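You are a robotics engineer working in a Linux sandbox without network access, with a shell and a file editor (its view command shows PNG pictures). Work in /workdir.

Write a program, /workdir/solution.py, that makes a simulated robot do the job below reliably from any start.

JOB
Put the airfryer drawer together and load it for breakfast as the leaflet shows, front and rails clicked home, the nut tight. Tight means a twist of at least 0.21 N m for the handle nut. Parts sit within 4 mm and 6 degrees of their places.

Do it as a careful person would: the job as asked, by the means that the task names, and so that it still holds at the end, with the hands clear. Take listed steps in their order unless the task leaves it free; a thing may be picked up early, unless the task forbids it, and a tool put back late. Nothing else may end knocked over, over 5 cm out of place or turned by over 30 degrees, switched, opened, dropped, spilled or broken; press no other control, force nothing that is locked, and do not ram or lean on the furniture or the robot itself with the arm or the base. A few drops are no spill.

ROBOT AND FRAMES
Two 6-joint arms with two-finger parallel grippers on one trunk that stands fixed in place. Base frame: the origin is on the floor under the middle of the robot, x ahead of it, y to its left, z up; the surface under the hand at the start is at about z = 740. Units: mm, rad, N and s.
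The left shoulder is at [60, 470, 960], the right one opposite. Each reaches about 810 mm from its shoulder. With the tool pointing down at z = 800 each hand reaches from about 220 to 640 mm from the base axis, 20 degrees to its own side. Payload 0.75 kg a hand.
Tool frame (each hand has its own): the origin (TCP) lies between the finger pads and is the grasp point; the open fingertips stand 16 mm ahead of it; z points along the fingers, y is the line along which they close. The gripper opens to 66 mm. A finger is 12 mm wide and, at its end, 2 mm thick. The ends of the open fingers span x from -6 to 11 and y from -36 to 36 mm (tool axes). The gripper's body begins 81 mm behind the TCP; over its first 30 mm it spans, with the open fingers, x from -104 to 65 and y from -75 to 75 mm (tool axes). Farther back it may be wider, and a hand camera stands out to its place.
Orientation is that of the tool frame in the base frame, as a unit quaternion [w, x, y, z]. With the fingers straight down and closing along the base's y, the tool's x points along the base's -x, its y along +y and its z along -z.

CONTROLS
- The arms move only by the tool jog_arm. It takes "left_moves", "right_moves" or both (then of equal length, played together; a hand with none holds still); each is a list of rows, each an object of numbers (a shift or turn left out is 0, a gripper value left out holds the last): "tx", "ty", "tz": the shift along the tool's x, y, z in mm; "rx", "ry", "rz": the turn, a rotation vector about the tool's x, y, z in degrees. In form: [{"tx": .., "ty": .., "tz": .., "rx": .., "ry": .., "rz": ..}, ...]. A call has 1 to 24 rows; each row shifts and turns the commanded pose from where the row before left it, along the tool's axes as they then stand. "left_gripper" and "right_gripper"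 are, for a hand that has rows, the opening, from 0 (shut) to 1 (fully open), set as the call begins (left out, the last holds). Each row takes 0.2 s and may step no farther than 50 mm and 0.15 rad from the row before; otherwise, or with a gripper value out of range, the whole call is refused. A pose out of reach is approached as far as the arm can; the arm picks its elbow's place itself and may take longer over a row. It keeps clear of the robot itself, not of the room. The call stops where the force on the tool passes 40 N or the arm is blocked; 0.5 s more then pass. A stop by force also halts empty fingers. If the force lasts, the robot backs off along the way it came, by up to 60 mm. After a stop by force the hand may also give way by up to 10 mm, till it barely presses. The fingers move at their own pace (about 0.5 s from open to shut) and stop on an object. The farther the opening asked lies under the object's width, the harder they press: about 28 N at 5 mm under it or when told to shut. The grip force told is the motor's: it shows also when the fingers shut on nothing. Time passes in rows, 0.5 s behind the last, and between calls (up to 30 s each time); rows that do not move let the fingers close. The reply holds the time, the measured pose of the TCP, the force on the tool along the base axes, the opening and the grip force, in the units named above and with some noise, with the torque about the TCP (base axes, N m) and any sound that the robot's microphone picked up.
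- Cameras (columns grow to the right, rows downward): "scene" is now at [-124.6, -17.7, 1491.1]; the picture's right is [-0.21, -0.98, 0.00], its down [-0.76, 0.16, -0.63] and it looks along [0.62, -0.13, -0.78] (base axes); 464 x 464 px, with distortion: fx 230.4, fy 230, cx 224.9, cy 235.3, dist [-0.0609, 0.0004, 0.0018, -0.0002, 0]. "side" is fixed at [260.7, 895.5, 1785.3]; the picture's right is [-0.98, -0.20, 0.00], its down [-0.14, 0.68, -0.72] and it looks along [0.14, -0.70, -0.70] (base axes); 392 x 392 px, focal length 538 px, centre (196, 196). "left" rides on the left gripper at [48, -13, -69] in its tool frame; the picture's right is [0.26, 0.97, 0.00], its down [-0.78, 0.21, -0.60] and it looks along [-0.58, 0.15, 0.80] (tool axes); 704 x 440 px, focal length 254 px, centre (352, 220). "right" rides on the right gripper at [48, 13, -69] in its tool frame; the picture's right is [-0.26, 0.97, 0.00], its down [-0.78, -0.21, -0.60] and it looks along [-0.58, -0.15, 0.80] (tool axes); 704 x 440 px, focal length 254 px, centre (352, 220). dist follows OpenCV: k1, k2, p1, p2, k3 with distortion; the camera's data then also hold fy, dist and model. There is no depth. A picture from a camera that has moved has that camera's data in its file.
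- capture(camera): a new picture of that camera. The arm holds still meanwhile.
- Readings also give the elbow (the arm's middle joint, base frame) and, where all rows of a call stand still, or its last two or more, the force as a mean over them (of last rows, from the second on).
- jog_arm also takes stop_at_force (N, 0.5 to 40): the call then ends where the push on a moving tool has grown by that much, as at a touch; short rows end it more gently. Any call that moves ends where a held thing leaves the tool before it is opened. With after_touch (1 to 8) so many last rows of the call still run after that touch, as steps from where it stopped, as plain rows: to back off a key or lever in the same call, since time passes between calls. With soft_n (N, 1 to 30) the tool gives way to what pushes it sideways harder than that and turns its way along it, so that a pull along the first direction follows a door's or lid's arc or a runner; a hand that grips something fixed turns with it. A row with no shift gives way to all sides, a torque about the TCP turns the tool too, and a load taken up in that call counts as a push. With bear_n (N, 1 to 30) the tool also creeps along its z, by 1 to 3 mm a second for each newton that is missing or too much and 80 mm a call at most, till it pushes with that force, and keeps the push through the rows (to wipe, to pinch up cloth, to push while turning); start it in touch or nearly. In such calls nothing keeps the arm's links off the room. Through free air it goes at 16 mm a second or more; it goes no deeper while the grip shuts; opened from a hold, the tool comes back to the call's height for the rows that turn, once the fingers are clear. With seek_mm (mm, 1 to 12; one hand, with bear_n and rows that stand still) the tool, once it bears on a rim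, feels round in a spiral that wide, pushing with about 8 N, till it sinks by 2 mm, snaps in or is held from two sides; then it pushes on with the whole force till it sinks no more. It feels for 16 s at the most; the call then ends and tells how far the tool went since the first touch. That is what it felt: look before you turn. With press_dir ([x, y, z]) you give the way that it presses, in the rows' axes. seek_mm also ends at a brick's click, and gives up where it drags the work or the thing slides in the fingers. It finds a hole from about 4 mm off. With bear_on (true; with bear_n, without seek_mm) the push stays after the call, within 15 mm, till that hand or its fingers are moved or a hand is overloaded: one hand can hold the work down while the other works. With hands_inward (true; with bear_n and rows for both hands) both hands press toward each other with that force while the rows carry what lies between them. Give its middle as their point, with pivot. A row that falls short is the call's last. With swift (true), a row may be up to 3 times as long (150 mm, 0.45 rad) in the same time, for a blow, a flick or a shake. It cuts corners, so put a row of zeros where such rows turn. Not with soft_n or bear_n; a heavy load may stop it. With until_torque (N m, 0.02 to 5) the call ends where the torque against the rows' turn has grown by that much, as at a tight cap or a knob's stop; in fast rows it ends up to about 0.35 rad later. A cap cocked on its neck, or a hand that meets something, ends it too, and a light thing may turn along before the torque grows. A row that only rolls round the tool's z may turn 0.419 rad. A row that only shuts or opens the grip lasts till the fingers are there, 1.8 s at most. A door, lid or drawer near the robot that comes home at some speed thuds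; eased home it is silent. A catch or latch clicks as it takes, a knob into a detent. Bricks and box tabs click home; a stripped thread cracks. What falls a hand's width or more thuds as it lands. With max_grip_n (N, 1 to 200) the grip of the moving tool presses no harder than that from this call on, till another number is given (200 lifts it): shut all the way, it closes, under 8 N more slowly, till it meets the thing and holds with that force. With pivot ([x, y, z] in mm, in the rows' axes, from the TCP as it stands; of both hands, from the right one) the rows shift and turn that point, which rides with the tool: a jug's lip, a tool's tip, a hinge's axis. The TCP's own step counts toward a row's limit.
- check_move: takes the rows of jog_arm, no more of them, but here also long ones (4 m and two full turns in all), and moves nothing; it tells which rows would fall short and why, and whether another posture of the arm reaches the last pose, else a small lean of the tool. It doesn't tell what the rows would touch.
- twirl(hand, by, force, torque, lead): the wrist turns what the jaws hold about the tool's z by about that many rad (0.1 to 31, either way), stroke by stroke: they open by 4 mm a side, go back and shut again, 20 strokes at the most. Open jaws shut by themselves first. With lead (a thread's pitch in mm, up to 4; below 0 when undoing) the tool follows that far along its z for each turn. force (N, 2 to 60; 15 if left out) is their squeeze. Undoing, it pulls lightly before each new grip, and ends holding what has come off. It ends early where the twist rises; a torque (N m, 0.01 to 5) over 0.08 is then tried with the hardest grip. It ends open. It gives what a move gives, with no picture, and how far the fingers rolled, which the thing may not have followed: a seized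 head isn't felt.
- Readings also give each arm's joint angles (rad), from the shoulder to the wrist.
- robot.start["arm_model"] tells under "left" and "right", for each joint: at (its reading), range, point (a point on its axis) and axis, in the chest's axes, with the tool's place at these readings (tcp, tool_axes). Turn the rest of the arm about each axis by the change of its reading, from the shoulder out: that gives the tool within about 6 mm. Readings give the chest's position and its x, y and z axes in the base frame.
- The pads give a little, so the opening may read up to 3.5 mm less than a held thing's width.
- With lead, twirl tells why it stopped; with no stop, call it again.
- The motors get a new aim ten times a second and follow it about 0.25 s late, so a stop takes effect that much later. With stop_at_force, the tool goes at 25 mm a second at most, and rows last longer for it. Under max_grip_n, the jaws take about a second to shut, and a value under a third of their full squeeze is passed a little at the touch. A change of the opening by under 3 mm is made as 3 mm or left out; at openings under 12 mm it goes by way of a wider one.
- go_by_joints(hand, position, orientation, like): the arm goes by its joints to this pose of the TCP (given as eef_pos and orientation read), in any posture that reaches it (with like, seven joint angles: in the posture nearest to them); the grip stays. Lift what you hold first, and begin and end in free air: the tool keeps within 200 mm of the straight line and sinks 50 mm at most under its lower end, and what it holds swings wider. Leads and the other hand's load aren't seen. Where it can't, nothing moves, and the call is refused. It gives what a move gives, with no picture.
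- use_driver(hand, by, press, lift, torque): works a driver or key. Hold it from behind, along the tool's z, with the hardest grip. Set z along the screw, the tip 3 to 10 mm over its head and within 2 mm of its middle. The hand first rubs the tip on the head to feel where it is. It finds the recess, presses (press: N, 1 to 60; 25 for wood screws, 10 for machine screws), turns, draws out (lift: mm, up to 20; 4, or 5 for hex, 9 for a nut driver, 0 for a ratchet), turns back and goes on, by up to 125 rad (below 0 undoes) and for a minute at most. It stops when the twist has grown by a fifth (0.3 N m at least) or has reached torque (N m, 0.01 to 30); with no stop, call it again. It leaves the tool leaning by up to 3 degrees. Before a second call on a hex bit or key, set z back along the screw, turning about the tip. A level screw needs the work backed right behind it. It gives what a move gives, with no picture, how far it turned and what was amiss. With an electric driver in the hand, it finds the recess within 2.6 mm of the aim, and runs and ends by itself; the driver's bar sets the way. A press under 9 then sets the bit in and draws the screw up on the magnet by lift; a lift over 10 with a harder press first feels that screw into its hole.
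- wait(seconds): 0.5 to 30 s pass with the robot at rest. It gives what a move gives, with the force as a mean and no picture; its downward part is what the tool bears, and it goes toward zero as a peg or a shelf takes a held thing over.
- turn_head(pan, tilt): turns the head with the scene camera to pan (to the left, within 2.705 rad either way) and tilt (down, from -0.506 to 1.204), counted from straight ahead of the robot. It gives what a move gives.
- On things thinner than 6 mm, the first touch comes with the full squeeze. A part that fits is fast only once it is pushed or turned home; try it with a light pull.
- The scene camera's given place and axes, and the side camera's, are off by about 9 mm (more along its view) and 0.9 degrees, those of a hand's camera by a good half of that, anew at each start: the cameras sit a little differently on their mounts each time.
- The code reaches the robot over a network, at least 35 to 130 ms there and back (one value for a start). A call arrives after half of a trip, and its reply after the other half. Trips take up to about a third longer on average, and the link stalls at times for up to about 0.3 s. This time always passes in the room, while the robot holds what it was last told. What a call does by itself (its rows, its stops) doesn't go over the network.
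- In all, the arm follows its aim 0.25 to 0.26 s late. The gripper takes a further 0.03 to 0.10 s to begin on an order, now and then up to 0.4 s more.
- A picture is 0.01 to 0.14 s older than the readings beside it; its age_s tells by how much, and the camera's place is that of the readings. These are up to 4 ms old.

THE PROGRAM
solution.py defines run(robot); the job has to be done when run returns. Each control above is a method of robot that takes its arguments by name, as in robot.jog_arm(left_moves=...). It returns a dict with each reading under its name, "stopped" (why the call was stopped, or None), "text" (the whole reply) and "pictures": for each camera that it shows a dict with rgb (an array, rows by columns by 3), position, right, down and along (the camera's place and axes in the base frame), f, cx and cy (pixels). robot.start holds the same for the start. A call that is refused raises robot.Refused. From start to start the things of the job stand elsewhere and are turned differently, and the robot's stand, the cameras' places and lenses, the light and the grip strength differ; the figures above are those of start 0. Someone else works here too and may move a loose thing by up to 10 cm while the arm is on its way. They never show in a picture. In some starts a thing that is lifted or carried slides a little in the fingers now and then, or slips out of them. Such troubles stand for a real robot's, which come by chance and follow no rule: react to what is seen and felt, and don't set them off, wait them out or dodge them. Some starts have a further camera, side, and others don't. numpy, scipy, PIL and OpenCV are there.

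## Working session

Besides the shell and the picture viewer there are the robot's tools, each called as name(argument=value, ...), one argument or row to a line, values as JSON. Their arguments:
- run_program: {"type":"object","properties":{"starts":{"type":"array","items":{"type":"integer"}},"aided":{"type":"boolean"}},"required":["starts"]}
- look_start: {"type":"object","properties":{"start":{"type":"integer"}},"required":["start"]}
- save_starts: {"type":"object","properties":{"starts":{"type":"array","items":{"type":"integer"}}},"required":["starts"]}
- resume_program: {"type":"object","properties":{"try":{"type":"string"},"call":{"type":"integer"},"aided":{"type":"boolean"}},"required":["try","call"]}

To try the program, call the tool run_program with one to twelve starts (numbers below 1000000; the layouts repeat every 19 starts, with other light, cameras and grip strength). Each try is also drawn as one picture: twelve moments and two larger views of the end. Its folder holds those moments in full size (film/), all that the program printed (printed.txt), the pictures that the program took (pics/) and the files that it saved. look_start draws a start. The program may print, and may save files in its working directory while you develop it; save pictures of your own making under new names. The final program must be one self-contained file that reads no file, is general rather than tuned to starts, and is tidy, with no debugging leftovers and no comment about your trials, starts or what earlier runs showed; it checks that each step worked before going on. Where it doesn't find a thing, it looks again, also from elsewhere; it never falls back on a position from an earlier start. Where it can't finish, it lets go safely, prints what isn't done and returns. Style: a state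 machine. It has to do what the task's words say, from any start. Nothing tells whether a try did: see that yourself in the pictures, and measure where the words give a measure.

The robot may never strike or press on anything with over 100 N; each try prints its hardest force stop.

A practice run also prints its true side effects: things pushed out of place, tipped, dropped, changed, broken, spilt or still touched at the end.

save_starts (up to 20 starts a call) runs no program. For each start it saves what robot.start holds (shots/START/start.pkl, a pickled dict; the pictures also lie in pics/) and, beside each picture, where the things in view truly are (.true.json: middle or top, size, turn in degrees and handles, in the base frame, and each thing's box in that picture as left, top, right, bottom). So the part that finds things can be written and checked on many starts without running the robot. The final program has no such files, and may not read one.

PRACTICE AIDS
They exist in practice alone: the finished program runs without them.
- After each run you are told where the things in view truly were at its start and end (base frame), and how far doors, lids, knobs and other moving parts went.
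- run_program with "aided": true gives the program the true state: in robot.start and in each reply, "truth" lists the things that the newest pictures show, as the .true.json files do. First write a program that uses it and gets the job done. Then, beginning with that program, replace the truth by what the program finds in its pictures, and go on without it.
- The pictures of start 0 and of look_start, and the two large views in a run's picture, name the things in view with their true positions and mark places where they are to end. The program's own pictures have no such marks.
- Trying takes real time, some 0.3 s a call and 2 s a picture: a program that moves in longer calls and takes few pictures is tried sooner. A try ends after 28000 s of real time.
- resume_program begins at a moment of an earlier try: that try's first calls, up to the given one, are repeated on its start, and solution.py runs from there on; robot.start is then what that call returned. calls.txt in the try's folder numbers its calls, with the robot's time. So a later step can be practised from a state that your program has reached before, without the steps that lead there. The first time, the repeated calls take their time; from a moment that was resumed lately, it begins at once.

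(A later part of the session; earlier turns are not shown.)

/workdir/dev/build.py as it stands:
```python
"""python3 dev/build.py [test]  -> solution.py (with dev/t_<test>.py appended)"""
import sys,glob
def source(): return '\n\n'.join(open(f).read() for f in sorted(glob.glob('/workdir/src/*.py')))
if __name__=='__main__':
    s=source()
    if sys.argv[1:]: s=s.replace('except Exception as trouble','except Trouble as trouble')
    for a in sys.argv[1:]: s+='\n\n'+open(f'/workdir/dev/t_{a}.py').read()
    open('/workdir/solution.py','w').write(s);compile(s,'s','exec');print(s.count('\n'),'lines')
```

```bash
cd /workdir/dev; cp stop0.txt stop.txt; python3 lint.py | head -4; python3 build.py; head -30 ../solution.py; cat ends.py
```

```text
unused def run
attrs never read set()
longest [135, 135, 137, 140, 141]
['# Straight edges of a finger as its camera sees them: two ends, and the way from the dark side to the light one.', "# Colours by their brightness and the logarithms of red over green and green over blue, all beside the board's white.", '    # room', '    # pictures', '    # looking', '    # going about', '    # holding', '    # turning the nut', '    # finding the parts', '    # choosing the next step', '    # taking a part to its place', '    # the nut', '    # the end, and trouble']
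3027 lines
import contextlib
import heapq
import itertools

import cv2
import numpy as np
from scipy.spatial import ConvexHull
from scipy.spatial.transform import Rotation

DEG = np.pi / 180
EX, EY, UP = np.eye(3)


# ---------------------------------------------------------------- poses

def rot(v):
    """Rotation matrix of a rotation vector."""
    return cv2.Rodrigues(np.asarray(v, float))[0]


def rotvec(R):
    """Rotation vector of a rotation matrix."""
    v = np.array([R[2, 1] - R[1, 2], R[0, 2] - R[2, 0], R[1, 0] - R[0, 1]]) / 2
    s, c = np.linalg.norm(v), (np.trace(R) - 1) / 2
    if s < 1e-5 and c < 0:
        return cv2.Rodrigues(np.ascontiguousarray(R))[0].ravel()
    return v * (np.arctan2(s, c) / s) if s > 1e-12 else v


def rx(a):
"""ends.py run : true end offsets by part, and the program's own"""
from lib import *
np.set_printoptions(precision=1)
def offsets(truth):
    pan=[t for t in truth if t['name']=='fryer pan'][0];items=[]
    P=pose(np.array(pan['centre'])-[0,0,41],rz(pan['yaw']*DEG))@pose((-11.5,0,0))
    for t in truth:
        if t['name'] in PLACES:
            c=apply(inv(P),t['centre']);p=min(PLACES[t['name']],key=lambda p:np.linalg.norm(c-p[:3]))
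            items.append((t['name'].split()[-1],p,c,0 if p[3] is None else wrap(t['yaw']-pan['yaw'],p[3] or 360)))
    fixed=[i for i in items if i[0] in('front','rail','nut') and np.linalg.norm(i[2]-i[1][:3])<5]
    A=np.array([i[1][:2] for i in fixed]+[(11.5,0)],float);B=np.array([i[2][:2] for i in fixed]+[(11.5,0)])
    a,b=A-A.mean(0),B-B.mean(0);th=np.sum(a[:,0]*b[:,1]-a[:,1]*b[:,0])/max(np.sum(a*a),1);Rz=rz(-th)[:2,:2]
    return [(n,np.r_[Rz@(c[:2]-B.mean(0))+A.mean(0)-p[:2],c[2]-p[2]],y-th/DEG) for n,p,c,y in items]
if __name__=='__main__':
  for d in sorted(glob.glob(f'/workdir/runs/{sys.argv[1]}*/log.pk')):
    tag=d.split('/')[-2];L=load(tag);tr=L[-1][3].get('truth')
    if not tr or L[-1][0]<900: continue
    O=offsets(tr);w=thaw(open(folder(tag)+'/state_end.pk','rb').read(),Replay.__new__(Replay).__class__(tag)).world
    g=lambda n:[o for o in O if o[0]==n]
    own=lambda p:(inv(p.seat.goal)@p.T)[:2,3]
    print(tag[-3:],'plate',*[f'{o[1][:2]}y{o[2]:.0f}' for o in g('plate')],'own',own(w.plate),'moulds',np.mean([o[1][:2] for o in g('mould')],0),f"max {max(np.linalg.norm(o[1]) for o in g('mould')):.1f}",'own',np.mean([own(m) for m in w.moulds],0),
      'handle',*[f'{np.linalg.norm(o[1]):.1f}y{o[2]:.1f}' for o in g('handle')],f'own {yaw_of(w.handle.local)/DEG:.1f}','spit y',np.array([o[1][1] for o in g('spit')]),'own',np.array([own(s)[1] for s in w.spits]).mean().round(1))
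```

run_program(
  starts=[1000,1001,1002,1003,1004,1005,1006,1007,1008,1009,1010,1011],
)

```text
start 1000: the program ran to its end; ended at 1894 s after 1098 calls; force stops 0; side effects: none; picture: runs/059_start1000/film.png
truly, at the start (base frame, mm): fryer pan middle [541.0, 19.0, 789.0], turned -177.0 degrees; drawer handle middle [370.0, -171.0, 757.0], turned -91.0 degrees; crisper plate middle [554.0, 221.0, 769.0], turned -9.0 degrees; teal egg mould middle [328.0, 142.0, 768.0], turned 63.0 degrees; orange egg mould middle [301.0, 223.0, 768.0], turned -25.0 degrees; orange egg mould middle [495.0, 402.0, 768.0], turned 163.0 degrees; teal egg mould middle [356.0, 320.0, 768.0], turned 120.0 degrees; sausage spit middle [440.0, -297.0, 763.0], turned -91.0 degrees; sausage spit middle [439.0, -337.0, 763.0], turned -91.0 degrees; sausage spit middle [439.0, -377.0, 763.0], turned -91.0 degrees; sausage spit middle [438.0, -417.0, 763.0], turned -91.0 degrees; drawer front middle [504.0, -197.0, 790.0], turned -91.0 degrees; handle nut middle [313.0, -171.0, 755.0], turned -91.0 degrees; notched rail middle [371.0, 9.0, 761.0], turned -91.0 degrees; notched rail middle [319.0, 9.0, 761.0], turned -91.0 degrees; white kitchen board middle [446.0, -12.0, 755.0], turned -91.0 degrees
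truly, at the end (base frame, mm): fryer pan middle [395.0, 8.0, 789.0], turned 179.0 degrees; drawer handle middle [239.0, 13.0, 812.0], turned 176.0 degrees; crisper plate middle [407.0, 9.0, 777.0], turned -2.0 degrees; teal egg mould middle [451.0, -28.0, 772.0], turned 120.0 degrees; orange egg mould middle [361.0, -26.0, 772.0], turned 38.0 degrees; orange egg mould middle [453.0, 44.0, 772.0], turned 40.0 degrees; teal egg mould middle [363.0, 46.0, 772.0], turned 105.0 degrees; sausage spit middle [426.0, 13.0, 832.0], turned 179.0 degrees; sausage spit middle [467.0, 12.0, 832.0], turned 179.0 degrees; sausage spit middle [388.0, 15.0, 832.0], turned 179.0 degrees; sausage spit middle [347.0, 16.0, 832.0], turned 178.0 degrees; drawer front middle [286.0, 11.0, 800.0], turned 179.0 degrees; handle nut middle [274.0, 11.0, 829.0], turned -176.0 degrees; notched rail middle [409.0, 87.0, 827.0], turned -1.0 degrees; notched rail middle [405.0, -70.0, 827.0], turned 179.0 degrees
The drawer is put together and loaded.

start 1001: the program ran to its end; ended at 2147 s after 1356 calls; force stops 0; side effects: none; picture: runs/059_start1001/film.png
truly, at the start (base frame, mm): fryer pan middle [600.0, -136.0, 789.0], turned 168.0 degrees; drawer handle middle [415.0, -280.0, 757.0], turned -90.0 degrees; crisper plate middle [630.0, 116.0, 769.0], turned -106.0 degrees; teal egg mould middle [336.0, 220.0, 768.0], turned 70.0 degrees; orange egg mould middle [408.0, 70.0, 768.0], turned 82.0 degrees; orange egg mould middle [407.0, 349.0, 764.0], turned -180.0 degrees; teal egg mould middle [483.0, 289.0, 768.0], turned -96.0 degrees; sausage spit middle [486.0, -404.0, 763.0], turned -90.0 degrees; sausage spit middle [486.0, -444.0, 763.0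], turned -90.0 degrees; sausage spit middle [486.0, -484.0, 763.0], turned -90.0 degrees; sausage spit middle [486.0, -524.0, 763.0], turned -90.0 degrees; drawer front middle [550.0, -304.0, 790.0], turned -90.0 degrees; handle nut middle [366.0, -261.0, 755.0], turned 171.0 degrees; notched rail middle [415.0, -100.0, 761.0], turned -90.0 degrees; notched rail middle [363.0, -100.0, 761.0], turned -90.0 degrees; white kitchen board middle [490.0, -120.0, 755.0], turned -90.0 degrees
truly, at the end (base frame, mm): fryer pan middle [427.0, -30.0, 789.0], turned -11.0 degrees; drawer handle middle [580.0, -62.0, 812.0], turned -14.0 degrees; crisper plate middle [416.0, -29.0, 777.0], turned 168.0 degrees; teal egg mould middle [379.0, 16.0, 772.0], turned 76.0 degrees; orange egg mould middle [365.0, -55.0, 772.0], turned 11.0 degrees; orange egg mould middle [467.0, -3.0, 772.0], turned 38.0 degrees; teal egg mould middle [453.0, -73.0, 772.0], turned -15.0 degrees; sausage spit middle [356.0, -21.0, 832.0], turned -12.0 degrees; sausage spit middle [434.0, -38.0, 832.0], turned -11.0 degrees; sausage spit middle [394.0, -29.0, 832.0], turned -11.0 degrees; sausage spit middle [474.0, -44.0, 832.0], turned -11.0 degrees; drawer front middle [534.0, -52.0, 800.0], turned -11.0 degrees; handle nut middle [546.0, -54.0, 829.0], turned -103.0 degrees; notched rail middle [431.0, 49.0, 827.0], turned 169.0 degrees; notched rail middle [400.0, -105.0, 827.0], turned 169.0 degrees
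push_home: the front did not click home
push_home: the front did not click home
The drawer is put together and loaded.

start 1002: the program ran to its end; ended at 2179 s after 1281 calls; force stops 0; side effects: none; picture: runs/059_start1002/film.png
truly, at the start (base frame, mm): fryer pan middle [629.0, -145.0, 789.0], turned -89.0 degrees; drawer handle middle [326.0, -423.0, 757.0], turned -52.0 degrees; crisper plate middle [551.0, 189.0, 773.0], turned 61.0 degrees; teal egg mould middle [338.0, 88.0, 768.0], turned 131.0 degrees; orange egg mould middle [335.0, 186.0, 768.0], turned -38.0 degrees; orange egg mould middle [532.0, 384.0, 760.0], turned 96.0 degrees; teal egg mould middle [405.0, 285.0, 768.0], turned -90.0 degrees; sausage spit middle [486.0, -405.0, 763.0], turned -90.0 degrees; sausage spit middle [486.0, -445.0, 763.0], turned -90.0 degrees; sausage spit middle [486.0, -485.0, 763.0], turned -90.0 degrees; sausage spit middle [486.0, -525.0, 763.0], turned -90.0 degrees; drawer front middle [550.0, -304.0, 790.0], turned -90.0 degrees; handle nut middle [358.0, -280.0, 755.0], turned -90.0 degrees; notched rail middle [415.0, -100.0, 761.0], turned -90.0 degrees; notched rail middle [363.0, -100.0, 761.0], turned -90.0 degrees; white kitchen board middle [490.0, -120.0, 755.0], turned -90.0 degrees
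truly, at the end (base frame, mm): fryer pan middle [425.0, -21.0, 789.0], turned -4.0 degrees; drawer handle middle [581.0, -33.0, 812.0], turned -7.0 degrees; crisper plate middle [414.0, -21.0, 777.0], turned -4.0 degrees; teal egg mould middle [372.0, 18.0, 772.0], turned 52.0 degrees; orange egg mould middle [367.0, -54.0, 772.0], turned -25.0 degrees; orange egg mould middle [462.0, 11.0, 772.0], turned 46.0 degrees; teal egg mould middle [457.0, -60.0, 772.0], turned 11.0 degrees; sausage spit middle [394.0, -23.0, 832.0], turned -4.0 degrees; sausage spit middle [354.0, -20.0, 832.0], turned -5.0 degrees; sausage spit middle [434.0, -26.0, 832.0], turned -4.0 degrees; sausage spit middle [474.0, -29.0, 832.0], turned -4.0 degrees; drawer front middle [535.0, -29.0, 800.0], turned -4.0 degrees; handle nut middle [546.0, -30.0, 829.0], turned 20.0 degrees; notched rail middle [419.0, 58.0, 827.0], turned 176.0 degrees; notched rail middle [408.0, -99.0, 827.0], turned 176.0 degrees
insert: the handle does not come into line with its seat
insert: the teal mould does not come into line with its seat
insert: the spit does not come into line with its seat
The drawer is put together and loaded.

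start 1003: the program ran to its end; ended at 2027 s after 1221 calls; force stops 0; side effects: none; picture: runs/059_start1003/film.png
truly, at the start (base frame, mm): fryer pan middle [572.0, -29.0, 789.0], turned 77.0 degrees; drawer handle middle [305.0, -166.0, 749.0], turned 97.0 degrees; crisper plate middle [590.0, 236.0, 773.0], turned -151.0 degrees; teal egg mould middle [341.0, 111.0, 768.0], turned -32.0 degrees; orange egg mould middle [357.0, 200.0, 768.0], turned 21.0 degrees; orange egg mould middle [397.0, 288.0, 768.0], turned -88.0 degrees; teal egg mould middle [444.0, 409.0, 768.0], turned 59.0 degrees; sausage spit middle [495.0, -319.0, 763.0], turned -88.0 degrees; sausage spit middle [496.0, -359.0, 763.0], turned -88.0 degrees; sausage spit middle [498.0, -399.0, 763.0], turned -88.0 degrees; sausage spit middle [499.0, -439.0, 763.0], turned -88.0 degrees; drawer front middle [556.0, -217.0, 790.0], turned -88.0 degrees; handle nut middle [369.0, -216.0, 755.0], turned -102.0 degrees; notched rail middle [416.0, -17.0, 761.0], turned -88.0 degrees; notched rail middle [364.0, -18.0, 761.0], turned -88.0 degrees; white kitchen board middle [491.0, -35.0, 755.0], turned -88.0 degrees
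truly, at the end (base frame, mm): fryer pan middle [407.0, 14.0, 789.0], turned 159.0 degrees; drawer handle middle [261.0, 70.0, 812.0], turned 159.0 degrees; crisper plate middle [419.0, 9.0, 777.0], turned 159.0 degrees; teal egg mould middle [390.0, 59.0, 772.0], turned -33.0 degrees; orange egg mould middle [474.0, 27.0, 772.0], turned -47.0 degrees; orange egg mould middle [364.0, -8.0, 772.0], turned -48.0 degrees; teal egg mould middle [448.0, -41.0, 772.0], turned 85.0 degrees; sausage spit middle [439.0, 8.0, 832.0], turned 159.0 degrees; sausage spit middle [401.0, 22.0, 832.0], turned 159.0 degrees; sausage spit middle [476.0, -6.0, 832.0], turned 159.0 degrees; sausage spit middle [364.0, 37.0, 832.0], turned 159.0 degrees; drawer front middle [304.0, 54.0, 800.0], turned 159.0 degrees; handle nut middle [293.0, 58.0, 828.0], turned -45.0 degrees; notched rail middle [389.0, -63.0, 827.0], turned -21.0 degrees; notched rail middle [446.0, 84.0, 827.0], turned -21.0 degrees
The drawer is put together and loaded.

start 1004: the program ran to its end; ended at 2097 s after 1328 calls; force stops 0; side effects: none; picture: runs/059_start1004/film.png
truly, at the start (base frame, mm): fryer pan middle [623.0, 130.0, 789.0], turned -88.0 degrees; drawer handle middle [344.0, -271.0, 757.0], turned -70.0 degrees; crisper plate middle [557.0, 341.0, 773.0], turned -89.0 degrees; teal egg mould middle [369.0, 229.0, 768.0], turned 3.0 degrees; orange egg mould middle [305.0, 411.0, 765.0], turned 9.0 degrees; orange egg mould middle [400.0, 403.0, 768.0], turned -89.0 degrees; teal egg mould middle [515.0, 483.0, 768.0], turned -18.0 degrees; sausage spit middle [494.0, -205.0, 763.0], turned -89.0 degrees; sausage spit middle [495.0, -245.0, 763.0], turned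 -89.0 degrees; sausage spit middle [495.0, -285.0, 763.0], turned -89.0 degrees; sausage spit middle [496.0, -325.0, 763.0], turned -89.0 degrees; drawer front middle [545.0, -58.0, 772.0], turned 14.0 degrees; handle nut middle [363.0, -83.0, 755.0], turned -89.0 degrees; notched rail middle [411.0, 43.0, 753.0], turned -102.0 degrees; notched rail middle [365.0, 97.0, 761.0], turned -89.0 degrees; white kitchen board middle [492.0, 80.0, 755.0], turned -89.0 degrees
truly, at the end (base frame, mm): fryer pan middle [407.0, -10.0, 789.0], turned 149.0 degrees; drawer handle middle [273.0, 69.0, 812.0], turned 148.0 degrees; crisper plate middle [418.0, -17.0, 777.0], turned -31.0 degrees; teal egg mould middle [438.0, -71.0, 772.0], turned 76.0 degrees; orange egg mould middle [361.0, -25.0, 772.0], turned 29.0 degrees; orange egg mould middle [475.0, -9.0, 772.0], turned -176.0 degrees; teal egg mould middle [397.0, 37.0, 772.0], turned -95.0 degrees; sausage spit middle [472.0, -42.0, 832.0], turned 149.0 degrees; sausage spit middle [368.0, 18.0, 832.0], turned 149.0 degrees; sausage spit middle [403.0, -1.0, 832.0], turned 149.0 degrees; sausage spit middle [438.0, -22.0, 832.0], turned 149.0 degrees; drawer front middle [313.0, 46.0, 800.0], turned 149.0 degrees; handle nut middle [303.0, 52.0, 829.0], turned -96.0 degrees; notched rail middle [457.0, 52.0, 827.0], turned 149.0 degrees; notched rail middle [377.0, -84.0, 827.0], turned 149.0 degrees
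The drawer is put together and loaded.

start 1005: the program ran to its end; ended at 1961 s after 1217 calls; force stops 0; side effects: none; picture: runs/059_start1005/film.png
truly, at the start (base frame, mm): fryer pan middle [596.0, -104.0, 789.0], turned 0.0 degrees; drawer handle middle [309.0, -408.0, 754.0], turned 78.0 degrees; crisper plate middle [624.0, 154.0, 769.0], turned -97.0 degrees; teal egg mould middle [431.0, 60.0, 768.0], turned 56.0 degrees; orange egg mould middle [343.0, 130.0, 768.0], turned -17.0 degrees; orange egg mould middle [405.0, 205.0, 768.0], turned -90.0 degrees; teal egg mould middle [449.0, 297.0, 768.0], turned 129.0 degrees; sausage spit middle [486.0, -404.0, 763.0], turned -90.0 degrees; sausage spit middle [486.0, -444.0, 763.0], turned -90.0 degrees; sausage spit middle [486.0, -484.0, 763.0], turned -90.0 degrees; sausage spit middle [486.0, -524.0, 763.0], turned -90.0 degrees; drawer front middle [550.0, -304.0, 790.0], turned -90.0 degrees; handle nut middle [358.0, -280.0, 755.0], turned -90.0 degrees; notched rail middle [415.0, -100.0, 761.0], turned -90.0 degrees; notched rail middle [363.0, -100.0, 761.0], turned -90.0 degrees; white kitchen board middle [490.0, -120.0, 755.0], turned -90.0 degrees
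truly, at the end (base frame, mm): fryer pan middle [417.0, -30.0, 789.0], turned -84.0 degrees; drawer handle middle [433.0, -185.0, 812.0], turned -86.0 degrees; crisper plate middle [416.0, -20.0, 777.0], turned -84.0 degrees; teal egg mould middle [448.0, 29.0, 772.0], turned 90.0 degrees; orange egg mould middle [376.0, 21.0, 772.0], turned -86.0 degrees; orange egg mould middle [457.0, -61.0, 772.0], turned 171.0 degrees; teal egg mould middle [385.0, -68.0, 772.0], turned 117.0 degrees; sausage spit middle [405.0, 41.0, 832.0], turned -84.0 degrees; sausage spit middle [410.0, 2.0, 832.0], turned -84.0 degrees; sausage spit middle [413.0, -38.0, 832.0], turned -84.0 degrees; sausage spit middle [418.0, -78.0, 832.0], turned -84.0 degrees; drawer front middle [428.0, -139.0, 800.0], turned -84.0 degrees; handle nut middle [430.0, -151.0, 829.0], turned -64.0 degrees; notched rail middle [494.0, -10.0, 827.0], turned -84.0 degrees; notched rail middle [337.0, -27.0, 827.0], turned 96.0 degrees
insert: the rail does not come into line with its seat
fit_in: the seat is out of reach as the rail is held
set_down: the right hand was stopped: the pose is out of reach
The drawer is put together and loaded.

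start 1006: the program ran to its end; ended at 1846 s after 1156 calls; force stops 0; side effects: none; picture: runs/059_start1006/film.png
truly, at the start (base frame, mm): fryer pan middle [530.0, 47.0, 789.0], turned -175.0 degrees; drawer handle middle [379.0, -145.0, 757.0], turned 75.0 degrees; crisper plate middle [532.0, 285.0, 773.0], turned 74.0 degrees; teal egg mould middle [322.0, 217.0, 768.0], turned -106.0 degrees; orange egg mould middle [278.0, 443.0, 768.0], turned -2.0 degrees; orange egg mould middle [429.0, 483.0, 765.0], turned -144.0 degrees; teal egg mould middle [349.0, 426.0, 768.0], turned -89.0 degrees; sausage spit middle [440.0, -263.0, 763.0], turned -89.0 degrees; sausage spit middle [441.0, -303.0, 763.0], turned -89.0 degrees; sausage spit middle [441.0, -343.0, 763.0], turned -89.0 degrees; sausage spit middle [442.0, -383.0, 763.0], turned -89.0 degrees; drawer front middle [503.0, -161.0, 790.0], turned -89.0 degrees; handle nut middle [310.0, -140.0, 755.0], turned -89.0 degrees; notched rail middle [365.0, 41.0, 761.0], turned -89.0 degrees; notched rail middle [313.0, 40.0, 761.0], turned -89.0 degrees; white kitchen board middle [440.0, 22.0, 755.0], turned -89.0 degrees
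truly, at the end (base frame, mm): fryer pan middle [381.0, 14.0, 789.0], turned -180.0 degrees; drawer handle middle [225.0, 14.0, 812.0], turned 178.0 degrees; crisper plate middle [394.0, 14.0, 777.0], turned 0.0 degrees; teal egg mould middle [439.0, -21.0, 772.0], turned -30.0 degrees; orange egg mould middle [439.0, 50.0, 772.0], turned -155.0 degrees; orange egg mould middle [349.0, -22.0, 772.0], turned -141.0 degrees; teal egg mould middle [349.0, 50.0, 772.0], turned -120.0 degrees; sausage spit middle [453.0, 19.0, 832.0], turned -180.0 degrees; sausage spit middle [413.0, 20.0, 832.0], turned -180.0 degrees; sausage spit middle [333.0, 20.0, 832.0], turned -180.0 degrees; sausage spit middle [372.0, 19.0, 832.0], turned 180.0 degrees; drawer front middle [272.0, 14.0, 800.0], turned -180.0 degrees; handle nut middle [260.0, 14.0, 828.0], turned 59.0 degrees; notched rail middle [392.0, 93.0, 827.0], turned 0.0 degrees; notched rail middle [393.0, -64.0, 827.0], turned -180.0 degrees
The drawer is put together and loaded.

start 1007: the program ran to its end; ended at 1918 s after 1190 calls; force stops 0; side effects: none; picture: runs/059_start1007/film.png
truly, at the start (base frame, mm): fryer pan middle [495.0, -111.0, 789.0], turned -90.0 degrees; drawer handle middle [365.0, -280.0, 757.0], turned -90.0 degrees; crisper plate middle [535.0, 117.0, 773.0], turned -19.0 degrees; teal egg mould middle [280.0, 211.0, 768.0], turned -127.0 degrees; orange egg mould middle [352.0, 76.0, 768.0], turned -170.0 degrees; orange egg mould middle [360.0, 167.0, 768.0], turned 88.0 degrees; teal egg mould middle [411.0, 311.0, 768.0], turned 70.0 degrees; sausage spit middle [436.0, -405.0, 763.0], turned -90.0 degrees; sausage spit middle [436.0, -445.0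, 763.0], turned -90.0 degrees; sausage spit middle [436.0, -485.0, 763.0], turned -90.0 degrees; sausage spit middle [436.0, -525.0, 763.0], turned -90.0 degrees; drawer front middle [500.0, -304.0, 790.0], turned -90.0 degrees; handle nut middle [308.0, -280.0, 755.0], turned -90.0 degrees; notched rail middle [365.0, -100.0, 761.0], turned -90.0 degrees; notched rail middle [322.0, -116.0, 753.0], turned 82.0 degrees; white kitchen board middle [440.0, -120.0, 755.0], turned -90.0 degrees
truly, at the end (base frame, mm): fryer pan middle [362.0, -65.0, 789.0], turned -92.0 degrees; drawer handle middle [357.0, -221.0, 812.0], turned -95.0 degrees; crisper plate middle [363.0, -54.0, 777.0], turned -91.0 degrees; teal egg mould middle [401.0, -10.0, 772.0], turned 174.0 degrees; orange egg mould middle [329.0, -8.0, 772.0], turned 175.0 degrees; orange egg mould middle [398.0, -100.0, 772.0], turned 2.0 degrees; teal egg mould middle [326.0, -98.0, 772.0], turned 98.0 degrees; sausage spit middle [357.0, -73.0, 832.0], turned -92.0 degrees; sausage spit middle [359.0, -33.0, 832.0], turned -92.0 degrees; sausage spit middle [356.0, -113.0, 832.0], turned -92.0 degrees; sausage spit middle [361.0, 7.0, 832.0], turned -92.0 degrees; drawer front middle [359.0, -175.0, 800.0], turned -92.0 degrees; handle nut middle [359.0, -187.0, 829.0], turned -87.0 degrees; notched rail middle [441.0, -56.0, 827.0], turned -92.0 degrees; notched rail middle [284.0, -51.0, 827.0], turned 88.0 degrees; orange t-shirt middle [634.0, 554.0, 775.0], its own corners (two of the hem, then the upper outer ends) [[694.0, 578.0, 741.0], [643.0, 531.0, 741.0], [528.0, 565.0, 741.0], [610.0, 593.0, 741.0]], the middle of its top edge [618.0, 575.0, 817.0], 17% lying open
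push_home: the front did not click home
The drawer is put together and loaded.

start 1008: the program ran to its end; ended at 1794 s after 1097 calls; force stops 0; side effects: none; picture: runs/059_start1008/film.png
truly, at the start (base frame, mm): fryer pan middle [545.0, -61.0, 789.0], turned -90.0 degrees; drawer handle middle [415.0, -230.0, 757.0], turned -90.0 degrees; crisper plate middle [559.0, 236.0, 773.0], turned 88.0 degrees; teal egg mould middle [330.0, 223.0, 768.0], turned 18.0 degrees; orange egg mould middle [330.0, 355.0, 768.0], turned 148.0 degrees; orange egg mould middle [406.0, 274.0, 768.0], turned -96.0 degrees; teal egg mould middle [504.0, 490.0, 760.0], turned 124.0 degrees; sausage spit middle [486.0, -355.0, 763.0], turned -90.0 degrees; sausage spit middle [486.0, -395.0, 763.0], turned -90.0 degrees; sausage spit middle [486.0, -435.0, 763.0], turned -90.0 degrees; sausage spit middle [486.0, -475.0, 763.0], turned -90.0 degrees; drawer front middle [550.0, -254.0, 790.0], turned -90.0 degrees; handle nut middle [371.0, -212.0, 755.0], turned -100.0 degrees; notched rail middle [415.0, -50.0, 761.0], turned -90.0 degrees; notched rail middle [363.0, -50.0, 761.0], turned -90.0 degrees; white kitchen board middle [490.0, -70.0, 755.0], turned -90.0 degrees
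truly, at the end (base frame, mm): fryer pan middle [434.0, -13.0, 789.0], turned -67.0 degrees; drawer handle middle [494.0, -157.0, 812.0], turned -70.0 degrees; crisper plate middle [430.0, -3.0, 777.0], turned 113.0 degrees; teal egg mould middle [446.0, 52.0, 772.0], turned -34.0 degrees; orange egg mould middle [481.0, -31.0, 772.0], turned 23.0 degrees; orange egg mould middle [380.0, 24.0, 772.0], turned -97.0 degrees; teal egg mould middle [415.0, -59.0, 772.0], turned 100.0 degrees; sausage spit middle [449.0, -58.0, 832.0], turned -67.0 degrees; sausage spit middle [434.0, -22.0, 832.0], turned -67.0 degrees; sausage spit middle [418.0, 15.0, 832.0], turned -67.0 degrees; sausage spit middle [403.0, 52.0, 832.0], turned -67.0 degrees; drawer front middle [477.0, -113.0, 800.0], turned -67.0 degrees; handle nut middle [482.0, -124.0, 829.0], turned -100.0 degrees; notched rail middle [502.0, 29.0, 827.0], turned -67.0 degrees; notched rail middle [358.0, -33.0, 827.0], turned -67.0 degrees
The drawer is put together and loaded.

start 1009: the program ran to its end; ended at 1806 s after 1182 calls; force stops 0; side effects: none; picture: runs/059_start1009/film.png
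truly, at the start (base frame, mm): fryer pan middle [588.0, -123.0, 789.0], turned 131.0 degrees; drawer handle middle [416.0, -290.0, 757.0], turned -88.0 degrees; crisper plate middle [599.0, 175.0, 769.0], turned 176.0 degrees; teal egg mould middle [322.0, 49.0, 768.0], turned -21.0 degrees; orange egg mould middle [321.0, 221.0, 768.0], turned -70.0 degrees; orange egg mould middle [475.0, 300.0, 768.0], turned -176.0 degrees; teal egg mould middle [479.0, 380.0, 760.0], turned 146.0 degrees; sausage spit middle [491.0, -413.0, 763.0], turned -88.0 degrees; sausage spit middle [493.0, -453.0, 763.0], turned -88.0 degrees; sausage spit middle [494.0, -493.0, 763.0], turned -88.0 degrees; sausage spit middle [495.0, -533.0, 763.0], turned -88.0 degrees; drawer front middle [552.0, -310.0, 790.0], turned -88.0 degrees; handle nut middle [343.0, -303.0, 755.0], turned 43.0 degrees; notched rail middle [411.0, -110.0, 761.0], turned -88.0 degrees; notched rail middle [359.0, -112.0, 761.0], turned -88.0 degrees; white kitchen board middle [486.0, -128.0, 755.0], turned -88.0 degrees
truly, at the end (base frame, mm): fryer pan middle [430.0, -48.0, 789.0], turned -67.0 degrees; drawer handle middle [490.0, -192.0, 812.0], turned -70.0 degrees; crisper plate middle [427.0, -38.0, 777.0], turned 113.0 degrees; teal egg mould middle [443.0, 18.0, 772.0], turned 51.0 degrees; orange egg mould middle [478.0, -65.0, 772.0], turned 167.0 degrees; orange egg mould middle [377.0, -10.0, 772.0], turned 115.0 degrees; teal egg mould middle [412.0, -93.0, 772.0], turned 167.0 degrees; sausage spit middle [412.0, -21.0, 832.0], turned -67.0 degrees; sausage spit middle [397.0, 15.0, 832.0], turned -67.0 degrees; sausage spit middle [430.0, -57.0, 832.0], turned -67.0 degrees; sausage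 spit middle [444.0, -94.0, 832.0], turned -67.0 degrees; drawer front middle [473.0, -149.0, 800.0], turned -67.0 degrees; handle nut middle [478.0, -160.0, 829.0], turned 88.0 degrees; notched rail middle [354.0, -68.0, 827.0], turned -67.0 degrees; notched rail middle [498.0, -7.0, 827.0], turned 113.0 degrees
fetch: the teal mould is no longer before the fingers
The drawer is put together and loaded.

start 1010: the program ran to its end; ended at 2244 s after 907 calls; force stops 1, the hardest at 40 N; side effects: none; picture: runs/059_start1010/film.png
truly, at the start (base frame, mm): fryer pan middle [623.0, -133.0, 789.0], turned 96.0 degrees; drawer handle middle [315.0, -375.0, 755.0], turned 106.0 degrees; crisper plate middle [589.0, 145.0, 773.0], turned 146.0 degrees; teal egg mould middle [360.0, 281.0, 768.0], turned 158.0 degrees; orange egg mould middle [327.0, 155.0, 768.0], turned 35.0 degrees; orange egg mould middle [409.0, 185.0, 768.0], turned 164.0 degrees; teal egg mould middle [482.0, 335.0, 768.0], turned -140.0 degrees; sausage spit middle [486.0, -398.0, 763.0], turned -90.0 degrees; sausage spit middle [486.0, -438.0, 763.0], turned -90.0 degrees; sausage spit middle [486.0, -478.0, 763.0], turned -90.0 degrees; sausage spit middle [486.0, -518.0, 763.0], turned -90.0 degrees; drawer front middle [550.0, -297.0, 790.0], turned -90.0 degrees; handle nut middle [357.0, -273.0, 755.0], turned -90.0 degrees; notched rail middle [414.0, -93.0, 761.0], turned -90.0 degrees; notched rail middle [355.0, -78.0, 753.0], turned -100.0 degrees; white kitchen board middle [489.0, -113.0, 755.0], turned -90.0 degrees
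truly, at the end (base frame, mm): fryer pan middle [559.0, -404.0, 813.0], turned 91.0 degrees; drawer handle middle [315.0, -375.0, 755.0], turned 106.0 degrees; crisper plate middle [589.0, 145.0, 773.0], turned 146.0 degrees; teal egg mould middle [360.0, 281.0, 768.0], turned 158.0 degrees; orange egg mould middle [327.0, 155.0, 768.0], turned 35.0 degrees; orange egg mould middle [409.0, 185.0, 768.0], turned 164.0 degrees; teal egg mould middle [482.0, 335.0, 768.0], turned -140.0 degrees; sausage spit middle [486.0, -398.0, 763.0], turned -90.0 degrees; sausage spit middle [486.0, -438.0, 763.0], turned -90.0 degrees; sausage spit middle [487.0, -478.0, 763.0], turned -90.0 degrees; sausage spit middle [486.0, -517.0, 763.0], turned -90.0 degrees; drawer front middle [559.0, -295.0, 824.0], turned 91.0 degrees; handle nut middle [358.0, -273.0, 755.0], turned -90.0 degrees; notched rail middle [544.0, 294.0, 761.0], turned 26.0 degrees; notched rail middle [433.0, 264.0, 761.0], turned -65.0 degrees
fetch: the rail is not where it was
insert: the front does not come into line with its seat
push_home: the front did not click home
decide: there is no way to put the front in
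fetch: the fingers are held up beside the spit
Not done: front, handle, nut, plate, teal mould, teal mould, orange mould, orange mould, rail, rail, spit, spit, spit, spit, tightening the nut

start 1011: the program ran to its end; ended at 1729 s after 627 calls; force stops 0; side effects: none; picture: runs/059_start1011/film.png
truly, at the start (base frame, mm): fryer pan middle [495.0, -111.0, 789.0], turned -90.0 degrees; drawer handle middle [365.0, -280.0, 757.0], turned -90.0 degrees; crisper plate middle [545.0, 127.0, 773.0], turned -69.0 degrees; teal egg mould middle [277.0, 242.0, 768.0], turned 124.0 degrees; orange egg mould middle [298.0, 123.0, 768.0], turned -108.0 degrees; orange egg mould middle [355.0, 205.0, 768.0], turned -90.0 degrees; teal egg mould middle [472.0, 381.0, 760.0], turned -95.0 degrees; sausage spit middle [436.0, -404.0, 763.0], turned -90.0 degrees; sausage spit middle [436.0, -444.0, 763.0], turned -90.0 degrees; sausage spit middle [436.0, -484.0, 763.0], turned -90.0 degrees; sausage spit middle [436.0, -524.0, 763.0], turned -90.0 degrees; drawer front middle [500.0, -304.0, 790.0], turned -90.0 degrees; handle nut middle [308.0, -280.0, 755.0], turned -90.0 degrees; notched rail middle [365.0, -100.0, 761.0], turned -90.0 degrees; notched rail middle [313.0, -100.0, 761.0], turned -90.0 degrees; white kitchen board middle [440.0, -120.0, 755.0], turned -90.0 degrees
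truly, at the end (base frame, mm): fryer pan middle [509.0, -410.0, 816.0], turned 79.0 degrees; drawer handle middle [365.0, -280.0, 757.0], turned -90.0 degrees; crisper plate middle [545.0, 127.0, 773.0], turned -69.0 degrees; teal egg mould middle [277.0, 242.0, 768.0], turned 124.0 degrees; orange egg mould middle [298.0, 123.0, 768.0], turned -108.0 degrees; orange egg mould middle [355.0, 205.0, 768.0], turned -90.0 degrees; teal egg mould middle [472.0, 381.0, 760.0], turned -95.0 degrees; sausage spit middle [436.0, -405.0, 763.0], turned -90.0 degrees; sausage spit middle [436.0, -445.0, 763.0], turned -90.0 degrees; sausage spit middle [436.0, -485.0, 763.0], turned -90.0 degrees; sausage spit middle [436.0, -524.0, 763.0], turned -90.0 degrees; drawer front middle [531.0, -301.0, 816.0], turned 79.0 degrees; handle nut middle [308.0, -280.0, 755.0], turned -90.0 degrees; notched rail middle [585.0, -490.0, 761.0], turned -88.0 degrees; notched rail middle [534.0, 274.0, 761.0], turned 10.0 degrees; orange t-shirt middle [634.0, 554.0, 775.0], its own corners (two of the hem, then the upper outer ends) [[693.0, 579.0, 741.0], [643.0, 532.0, 741.0], [528.0, 565.0, 741.0], [609.0, 593.0, 741.0]], the middle of its top edge [618.0, 575.0, 817.0], 17% lying open
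push_home: the front did not click home
fit_in: the pan is not where it was
fetch: the front is not where it was
Not done: front, handle, nut, plate, teal mould, teal mould, orange mould, orange mould, rail, rail, spit, spit, spit, spit, tightening the nut
```

```bash
cd /workdir/runs; ls 059_start1011; ls 059_start1011/pics | wc -l; head -c 1500 059_start1011/calls.txt; echo; grep -n "bear_n" 059_start1011/calls.txt | cut -c1-330 | head -20
```

```text
calls.txt
film
film.png
pics
printed.txt
solution.py
480
1 9.8 s jog_arm
2 10.7 s go_by_joints
3 15.5 s jog_arm
4 16.4 s go_by_joints
5 17.4 s jog_arm
6 17.5 s capture
7 19.0 s jog_arm
8 19.1 s capture
9 20.2 s jog_arm
10 20.3 s capture
11 21.7 s jog_arm
12 21.9 s capture
13 22.0 s capture
14 30.3 s jog_arm
15 30.4 s capture
16 36.9 s jog_arm
17 37.0 s capture
18 42.5 s jog_arm
19 42.6 s capture
20 51.9 s jog_arm
21 54.6 s jog_arm
22 54.8 s capture
23 63.9 s jog_arm
24 68.1 s jog_arm
25 73.5 s jog_arm
26 73.7 s capture
27 80.1 s jog_arm
28 80.2 s capture
29 85.1 s jog_arm
30 85.2 s capture
31 92.7 s jog_arm
32 95.0 s jog_arm
33 95.1 s capture
34 102.1 s jog_arm
35 107.2 s jog_arm
36 107.3 s capture
37 110.6 s jog_arm
38 110.7 s capture
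39 112.5 s jog_arm
40 113.9 s jog_arm
41 115.3 s jog_arm
42 116.8 s jog_arm
43 118.8 s jog_arm
44 119.8 s jog_arm
45 122.2 s jog_arm
46 122.4 s capture
47 128.1 s jog_arm
48 131.1 s jog_arm
49 131.2 s capture
50 133.9 s jog_arm
51 134.0 s capture
52 135.5 s jog_arm
53 136.6 s jog_arm
54 139.0 s jog_arm
55 139.2 s capture
56 149.0 s jog_arm
57 151.4 s jog_arm
58 152.4 s jog_arm
59 157.9 s jog_arm
60 159.3 s jog_arm
61 159.4 s capture
62 162.5 s jog_arm
63 162.6 s capture
64 164.4 s jog_arm
65 166.0 s jog_arm
66 167.4 s jog_arm
67 168.8 s jog_arm
68 171.1 s jog_arm
69 172.5 s jog_arm
70 173.5 s jog_arm
71 176.0 s jog_arm
72 176.1 s capture
73 181.9 s jog_arm
74 185.0 s jog_arm
75 185.1 s capture
76 187.9 s jog_arm
77 188.0 s capture
78 190.2 s jog_arm
79 191.3 s jog_arm
80 193.9 s jog_arm
81 194.0 s ca
```

```bash
cd /workdir/src; cat d_arm.py
```

```text
# ---------------------------------------------------------------- an arm: kinematics and friction

UPPER_ARM, FOREARM, HAND = np.array([59.55, 0., 300.]), 300., 199.8
UPPER, CROOK, REACH = np.linalg.norm(UPPER_ARM), np.arctan2(UPPER_ARM[0], UPPER_ARM[2]), 598.
JOINT_LOW = np.array([-3., -1.75, .1, -2.6, .12, -3.])
JOINT_HIGH = np.array([3., 1.18, 3.05, 2.6, 2.15, 3.])
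DOWN = np.diag([-1., 1., -1.])
OPEN = 66.
HAND_POINTS = np.array([(x, y, -90) for x in (-104, -48, 8, 65) for y in (-75, -25, 25, 75) if abs(x + 20) > 60 or abs(y) > 60]
                       + [(x, y, -170) for x in (-50, 50) for y in (-55, 55)]
                       + [(0, k * y, z) for k in (1, -1) for y, z in ((35, 16), (65, -40))], float)


class Trouble(Exception):
    """A step didn't go as planned."""


class Arm:
    """One arm, in the terms of its own readings. Its moves allow for the sag and the friction of its joints."""

    def __init__(self, rig, side):
        self.rig, self.side = rig, side
        self.sign = 1 if side == 'right' else -1
        self.shoulder = np.array([60., -470. * self.sign, 960.])
        self.q, self.width, self.twist, self.fresh = None, OPEN, 0., False
        self.aim, self.bias, self.in_step = None, np.zeros(6), False

    def chain(self, q):
        """The tool's pose, and the axis of each joint with a point on it."""
        R0 = rz(q[0])
        R1 = R0 @ ry(q[1])
        R2 = R1 @ ry(q[2])
        R3 = R2 @ rz(q[3])
        R4 = R3 @ ry(q[4])
        elbow = self.shoulder + R1 @ UPPER_ARM
        wrist = elbow + R2[:, 2] * FOREARM
        return (pose(wrist + R4[:, 2] * HAND, R4 @ rz(q[5])),
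                np.array([UP, R0[:, 1], R0[:, 1], R2[:, 2], R3[:, 1], R4[:, 2]]),
                np.array([self.shoulder, self.shoulder, elbow, wrist, wrist, wrist]))

    def forward(self, q):
        return self.chain(q)[0]

    def forearm(self, T):
        q = self.solve(T)
        return pose(self.shoulder + rz(q[0]) @ ry(q[1]) @ UPPER_ARM, rz(q[0]) @ ry(q[1] + q[2]))

    def stretch(self, T):
        """How far the wrist is from the shoulder with the tool at T, which may be many poses."""
        return np.linalg.norm(T[..., :3, 3] - T[..., :3, 2] * HAND - self.shoulder, axis=-1)

    def solve(self, T, near=None):
        """The joint angles that put the tool at T; the rolls may pass their limits to stay near the given angles."""
        x, y, z = np.moveaxis(T[..., :3, 3] - T[..., :3, 2] * HAND - self.shoulder, -1, 0)
        bend = np.arccos(np.clip((x * x + y * y + z * z - UPPER ** 2 - FOREARM ** 2) / (2 * UPPER * FOREARM), -1, 1))
        q0, q2 = np.arctan2(y, x), bend + CROOK
        q1 = np.arctan2(np.hypot(x, y), z) - CROOK - np.arctan2(FOREARM * np.sin(bend), UPPER + FOREARM * np.cos(bend))
        c0, s0, c, s = (f(a)[..., None] for a in (q0, q1 + q2) for f in (np.cos, np.sin))
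        out, aside, up = c0 * T[..., 0, :3] + s0 * T[..., 1, :3], c0 * T[..., 1, :3] - s0 * T[..., 0, :3], T[..., 2, :3]
        under, along = c * out - s * up, s * out + c * up
        q = np.stack([q0, q1, q2, np.arctan2(aside[..., 2], under[..., 2]), np.arccos(np.clip(along[..., 2], -1, 1)),
                      np.arctan2(along[..., 1], -along[..., 0])], -1)
        return q if near is None else near + wrap(q - near)

    @staticmethod
    def span(q):
        """How far the wrist is from the shoulder at these joint angles."""
        return np.sqrt(UPPER ** 2 + FOREARM ** 2 + 2 * UPPER * FOREARM * np.cos(np.maximum(q[..., 2] - CROOK, 0)))

    def trunk_gap(self, T):
        """How far the hand keeps from the robot's trunk and the arm's pedestal with the tool at T, which may be many poses."""
        X = HAND_POINTS @ T[..., :3, :3].swapaxes(-1, -2) + T[..., None, :3, 3]
        trunk = np.maximum(X[..., 0] - 185, X[..., 2] - 830)
        pedestal = np.maximum(np.linalg.norm(X[..., :2] - self.shoulder[:2], axis=-1) - 99, X[..., 2] - 940)
        return np.minimum(trunk, pedestal).min(-1)

    def reaches(self, T, q, spare=0.):
        return (max(self.stretch(T) - 4, self.span(q)) < REACH - spare and np.all(q > JOINT_LOW) and np.all(q < JOINT_HIGH)
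                and self.trunk_gap(T) > 3 * spare)

    def read(self, reply):
        self.q = self.solve(pose(reply[self.side + '_eef_pos'], from_quaternion(reply[self.side + '_orientation'])))
        self.width, self.fresh = reply[self.side + '_grip_width'], True
        self.twist = -self.forward(self.q)[:3, 2] @ reply[self.side + '_wrist_torque']

    def slack(self, q):
        """How far each joint's aim lies from it in the middle of its friction, and the half width of that."""
        upper, fore, hand = np.sin(q[1] + .196), np.sin(q[1] + q[2]), np.hypot(*self.forward(q)[:2, 2])
        shoulder, elbow = 21.5 * upper + 6.5 * fore + 3.3 * hand, 9 * fore + 4 * hand
        return (np.array([0, -shoulder, -elbow, 0, -3, 0]) / 1000,
                np.array([4.5, 4.6 + .38 * abs(shoulder), 6, 2.3, 1.2, 4.5]) / 1000)

    def rows_to(self, aims):
        """The rows that take the command through these joint angles."""
        rows, aims = [], aims[::-1]
        while aims:
            step = inv(self.forward(self.aim)) @ self.forward(aims[-1])
            shift, turn = step[:3, 3], rotvec(step[:3, :3])
            n = int(max(np.linalg.norm(shift) / 45, np.linalg.norm(turn) / .14)) + 1
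            if n > 1:
                aims += list(np.linspace(aims[-1], self.aim, n + 1)[1:-1])
            else:
                rows.append(dict(zip(('tx', 'ty', 'tz', 'rx', 'ry', 'rz'), map(float, np.r_[shift, turn / DEG]))))
                self.aim = aims.pop()
        return rows

    def jog(self, rows, **how):
        """Plays rows; tells why they were stopped or fell short, if they did."""
        for k in range(0, len(rows), 24):
            reply = self.rig.call('jog_arm', **{self.side + '_moves': rows[k:k + 24]}, **how)
            if reply['stopped']:
                self.lose_step()
                return reply['stopped']
            if 'out of reach' in reply['text']:
                self.lose_step()
                self.fall_in_step()
                return 'the pose is out of reach'
        return None

    def follow(self, path, settle=False, **how):
        """Goes through the joint angles of path. With settle, the joints end in the middle of their friction."""
        lean, last, aims = np.zeros(6), self.q, []
        for q in path:
            lean = np.clip(lean + (q - last) / .002, -1, 1)
            sag, band = self.slack(q)
            aims.append(q + sag + self.bias + band * lean)
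            last = q
        if settle:
            aims += [aims[-1], aims[-1], aims[-1] - band * lean * [1, 1, 1, 0, 0, 0]]
        start = self.q
        stopped = self.jog(self.rows_to(aims), **how)
        if not stopped:
            moved = np.abs(self.q - start) > .002
            self.bias += np.where(moved, .6, .3) * np.clip(path[-1] - self.q, -.03, .03) * [1, 1, 1, .5, .5, .5]
        return stopped

    def lose_step(self):
        """A stop leaves the command at the measured pose."""
        self.aim, self.in_step = self.q, False

    def fall_in_step(self):
        """Gives the arm an absolute command for the place where it is, which ends any push."""
        bias = self.bias * self.in_step
        aim = self.q + self.slack(self.q)[0] + bias
        T = self.forward(aim)
        like = np.insert(aim * [self.sign, 1, 1, self.sign, 1, self.sign], 2, 0)
        try:
            self.rig.call('go_by_joints', hand=self.side, position=T[:3, 3].tolist(),
                          orientation=to_quaternion(T[:3, :3]), like=like.tolist())
            self.aim, self.bias, self.in_step = aim, bias, True
        except Trouble:
            self.in_step = False

    def bear(self, force, way, rows=8, **how):
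        """Lets the tool creep along a way in its own axes until it presses with force, and eases off again."""
        self.rig.call('jog_arm', **{self.side + '_moves': [{'tz': 0}] * rows}, bear_n=force, press_dir=way.tolist(), **how)
        self.aim = self.q
        self.fall_in_step()

    def grip(self, width, squeeze=200., rows=({'tz': 0},), **how):
        return self.jog(list(rows), **{self.side + '_gripper': float(np.clip(width / OPEN, 0, 1))}, max_grip_n=squeeze, **how)

    def roll(self, width, squeeze, wait, angle, steps, **how):
        """Sets the grip, waits some rows for the fingers, and turns the tool about its own z."""
        self.aim = self.aim + [0, 0, 0, 0, 0, angle]
        return self.grip(width, squeeze, [{'tz': 0}] * wait + [{'rz': float(angle / DEG / steps)}] * steps, **how)


class Rig:
    """The robot: both arms, and whether its microphone has heard a catch take."""

    def __init__(self, robot):
        self.robot, self.clicked = robot, False
        self.arms = {side: Arm(self, side) for side in ('left', 'right')}
        for arm in self.arms.values():
            arm.read(robot.start)
            arm.aim = arm.q + arm.slack(arm.q)[0]

    def call(self, control, **arguments):
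        try:
            reply = getattr(self.robot, control)(**arguments)
        except self.robot.Refused as refusal:
            raise Trouble(f'{control} was refused: {refusal}')
        for arm in self.arms.values():
            if arm.side + '_eef_pos' in reply:
                arm.read(reply)
        self.clicked |= any(sound in str(reply.get('heard')) for sound in ('snap', 'click'))
        return reply
```

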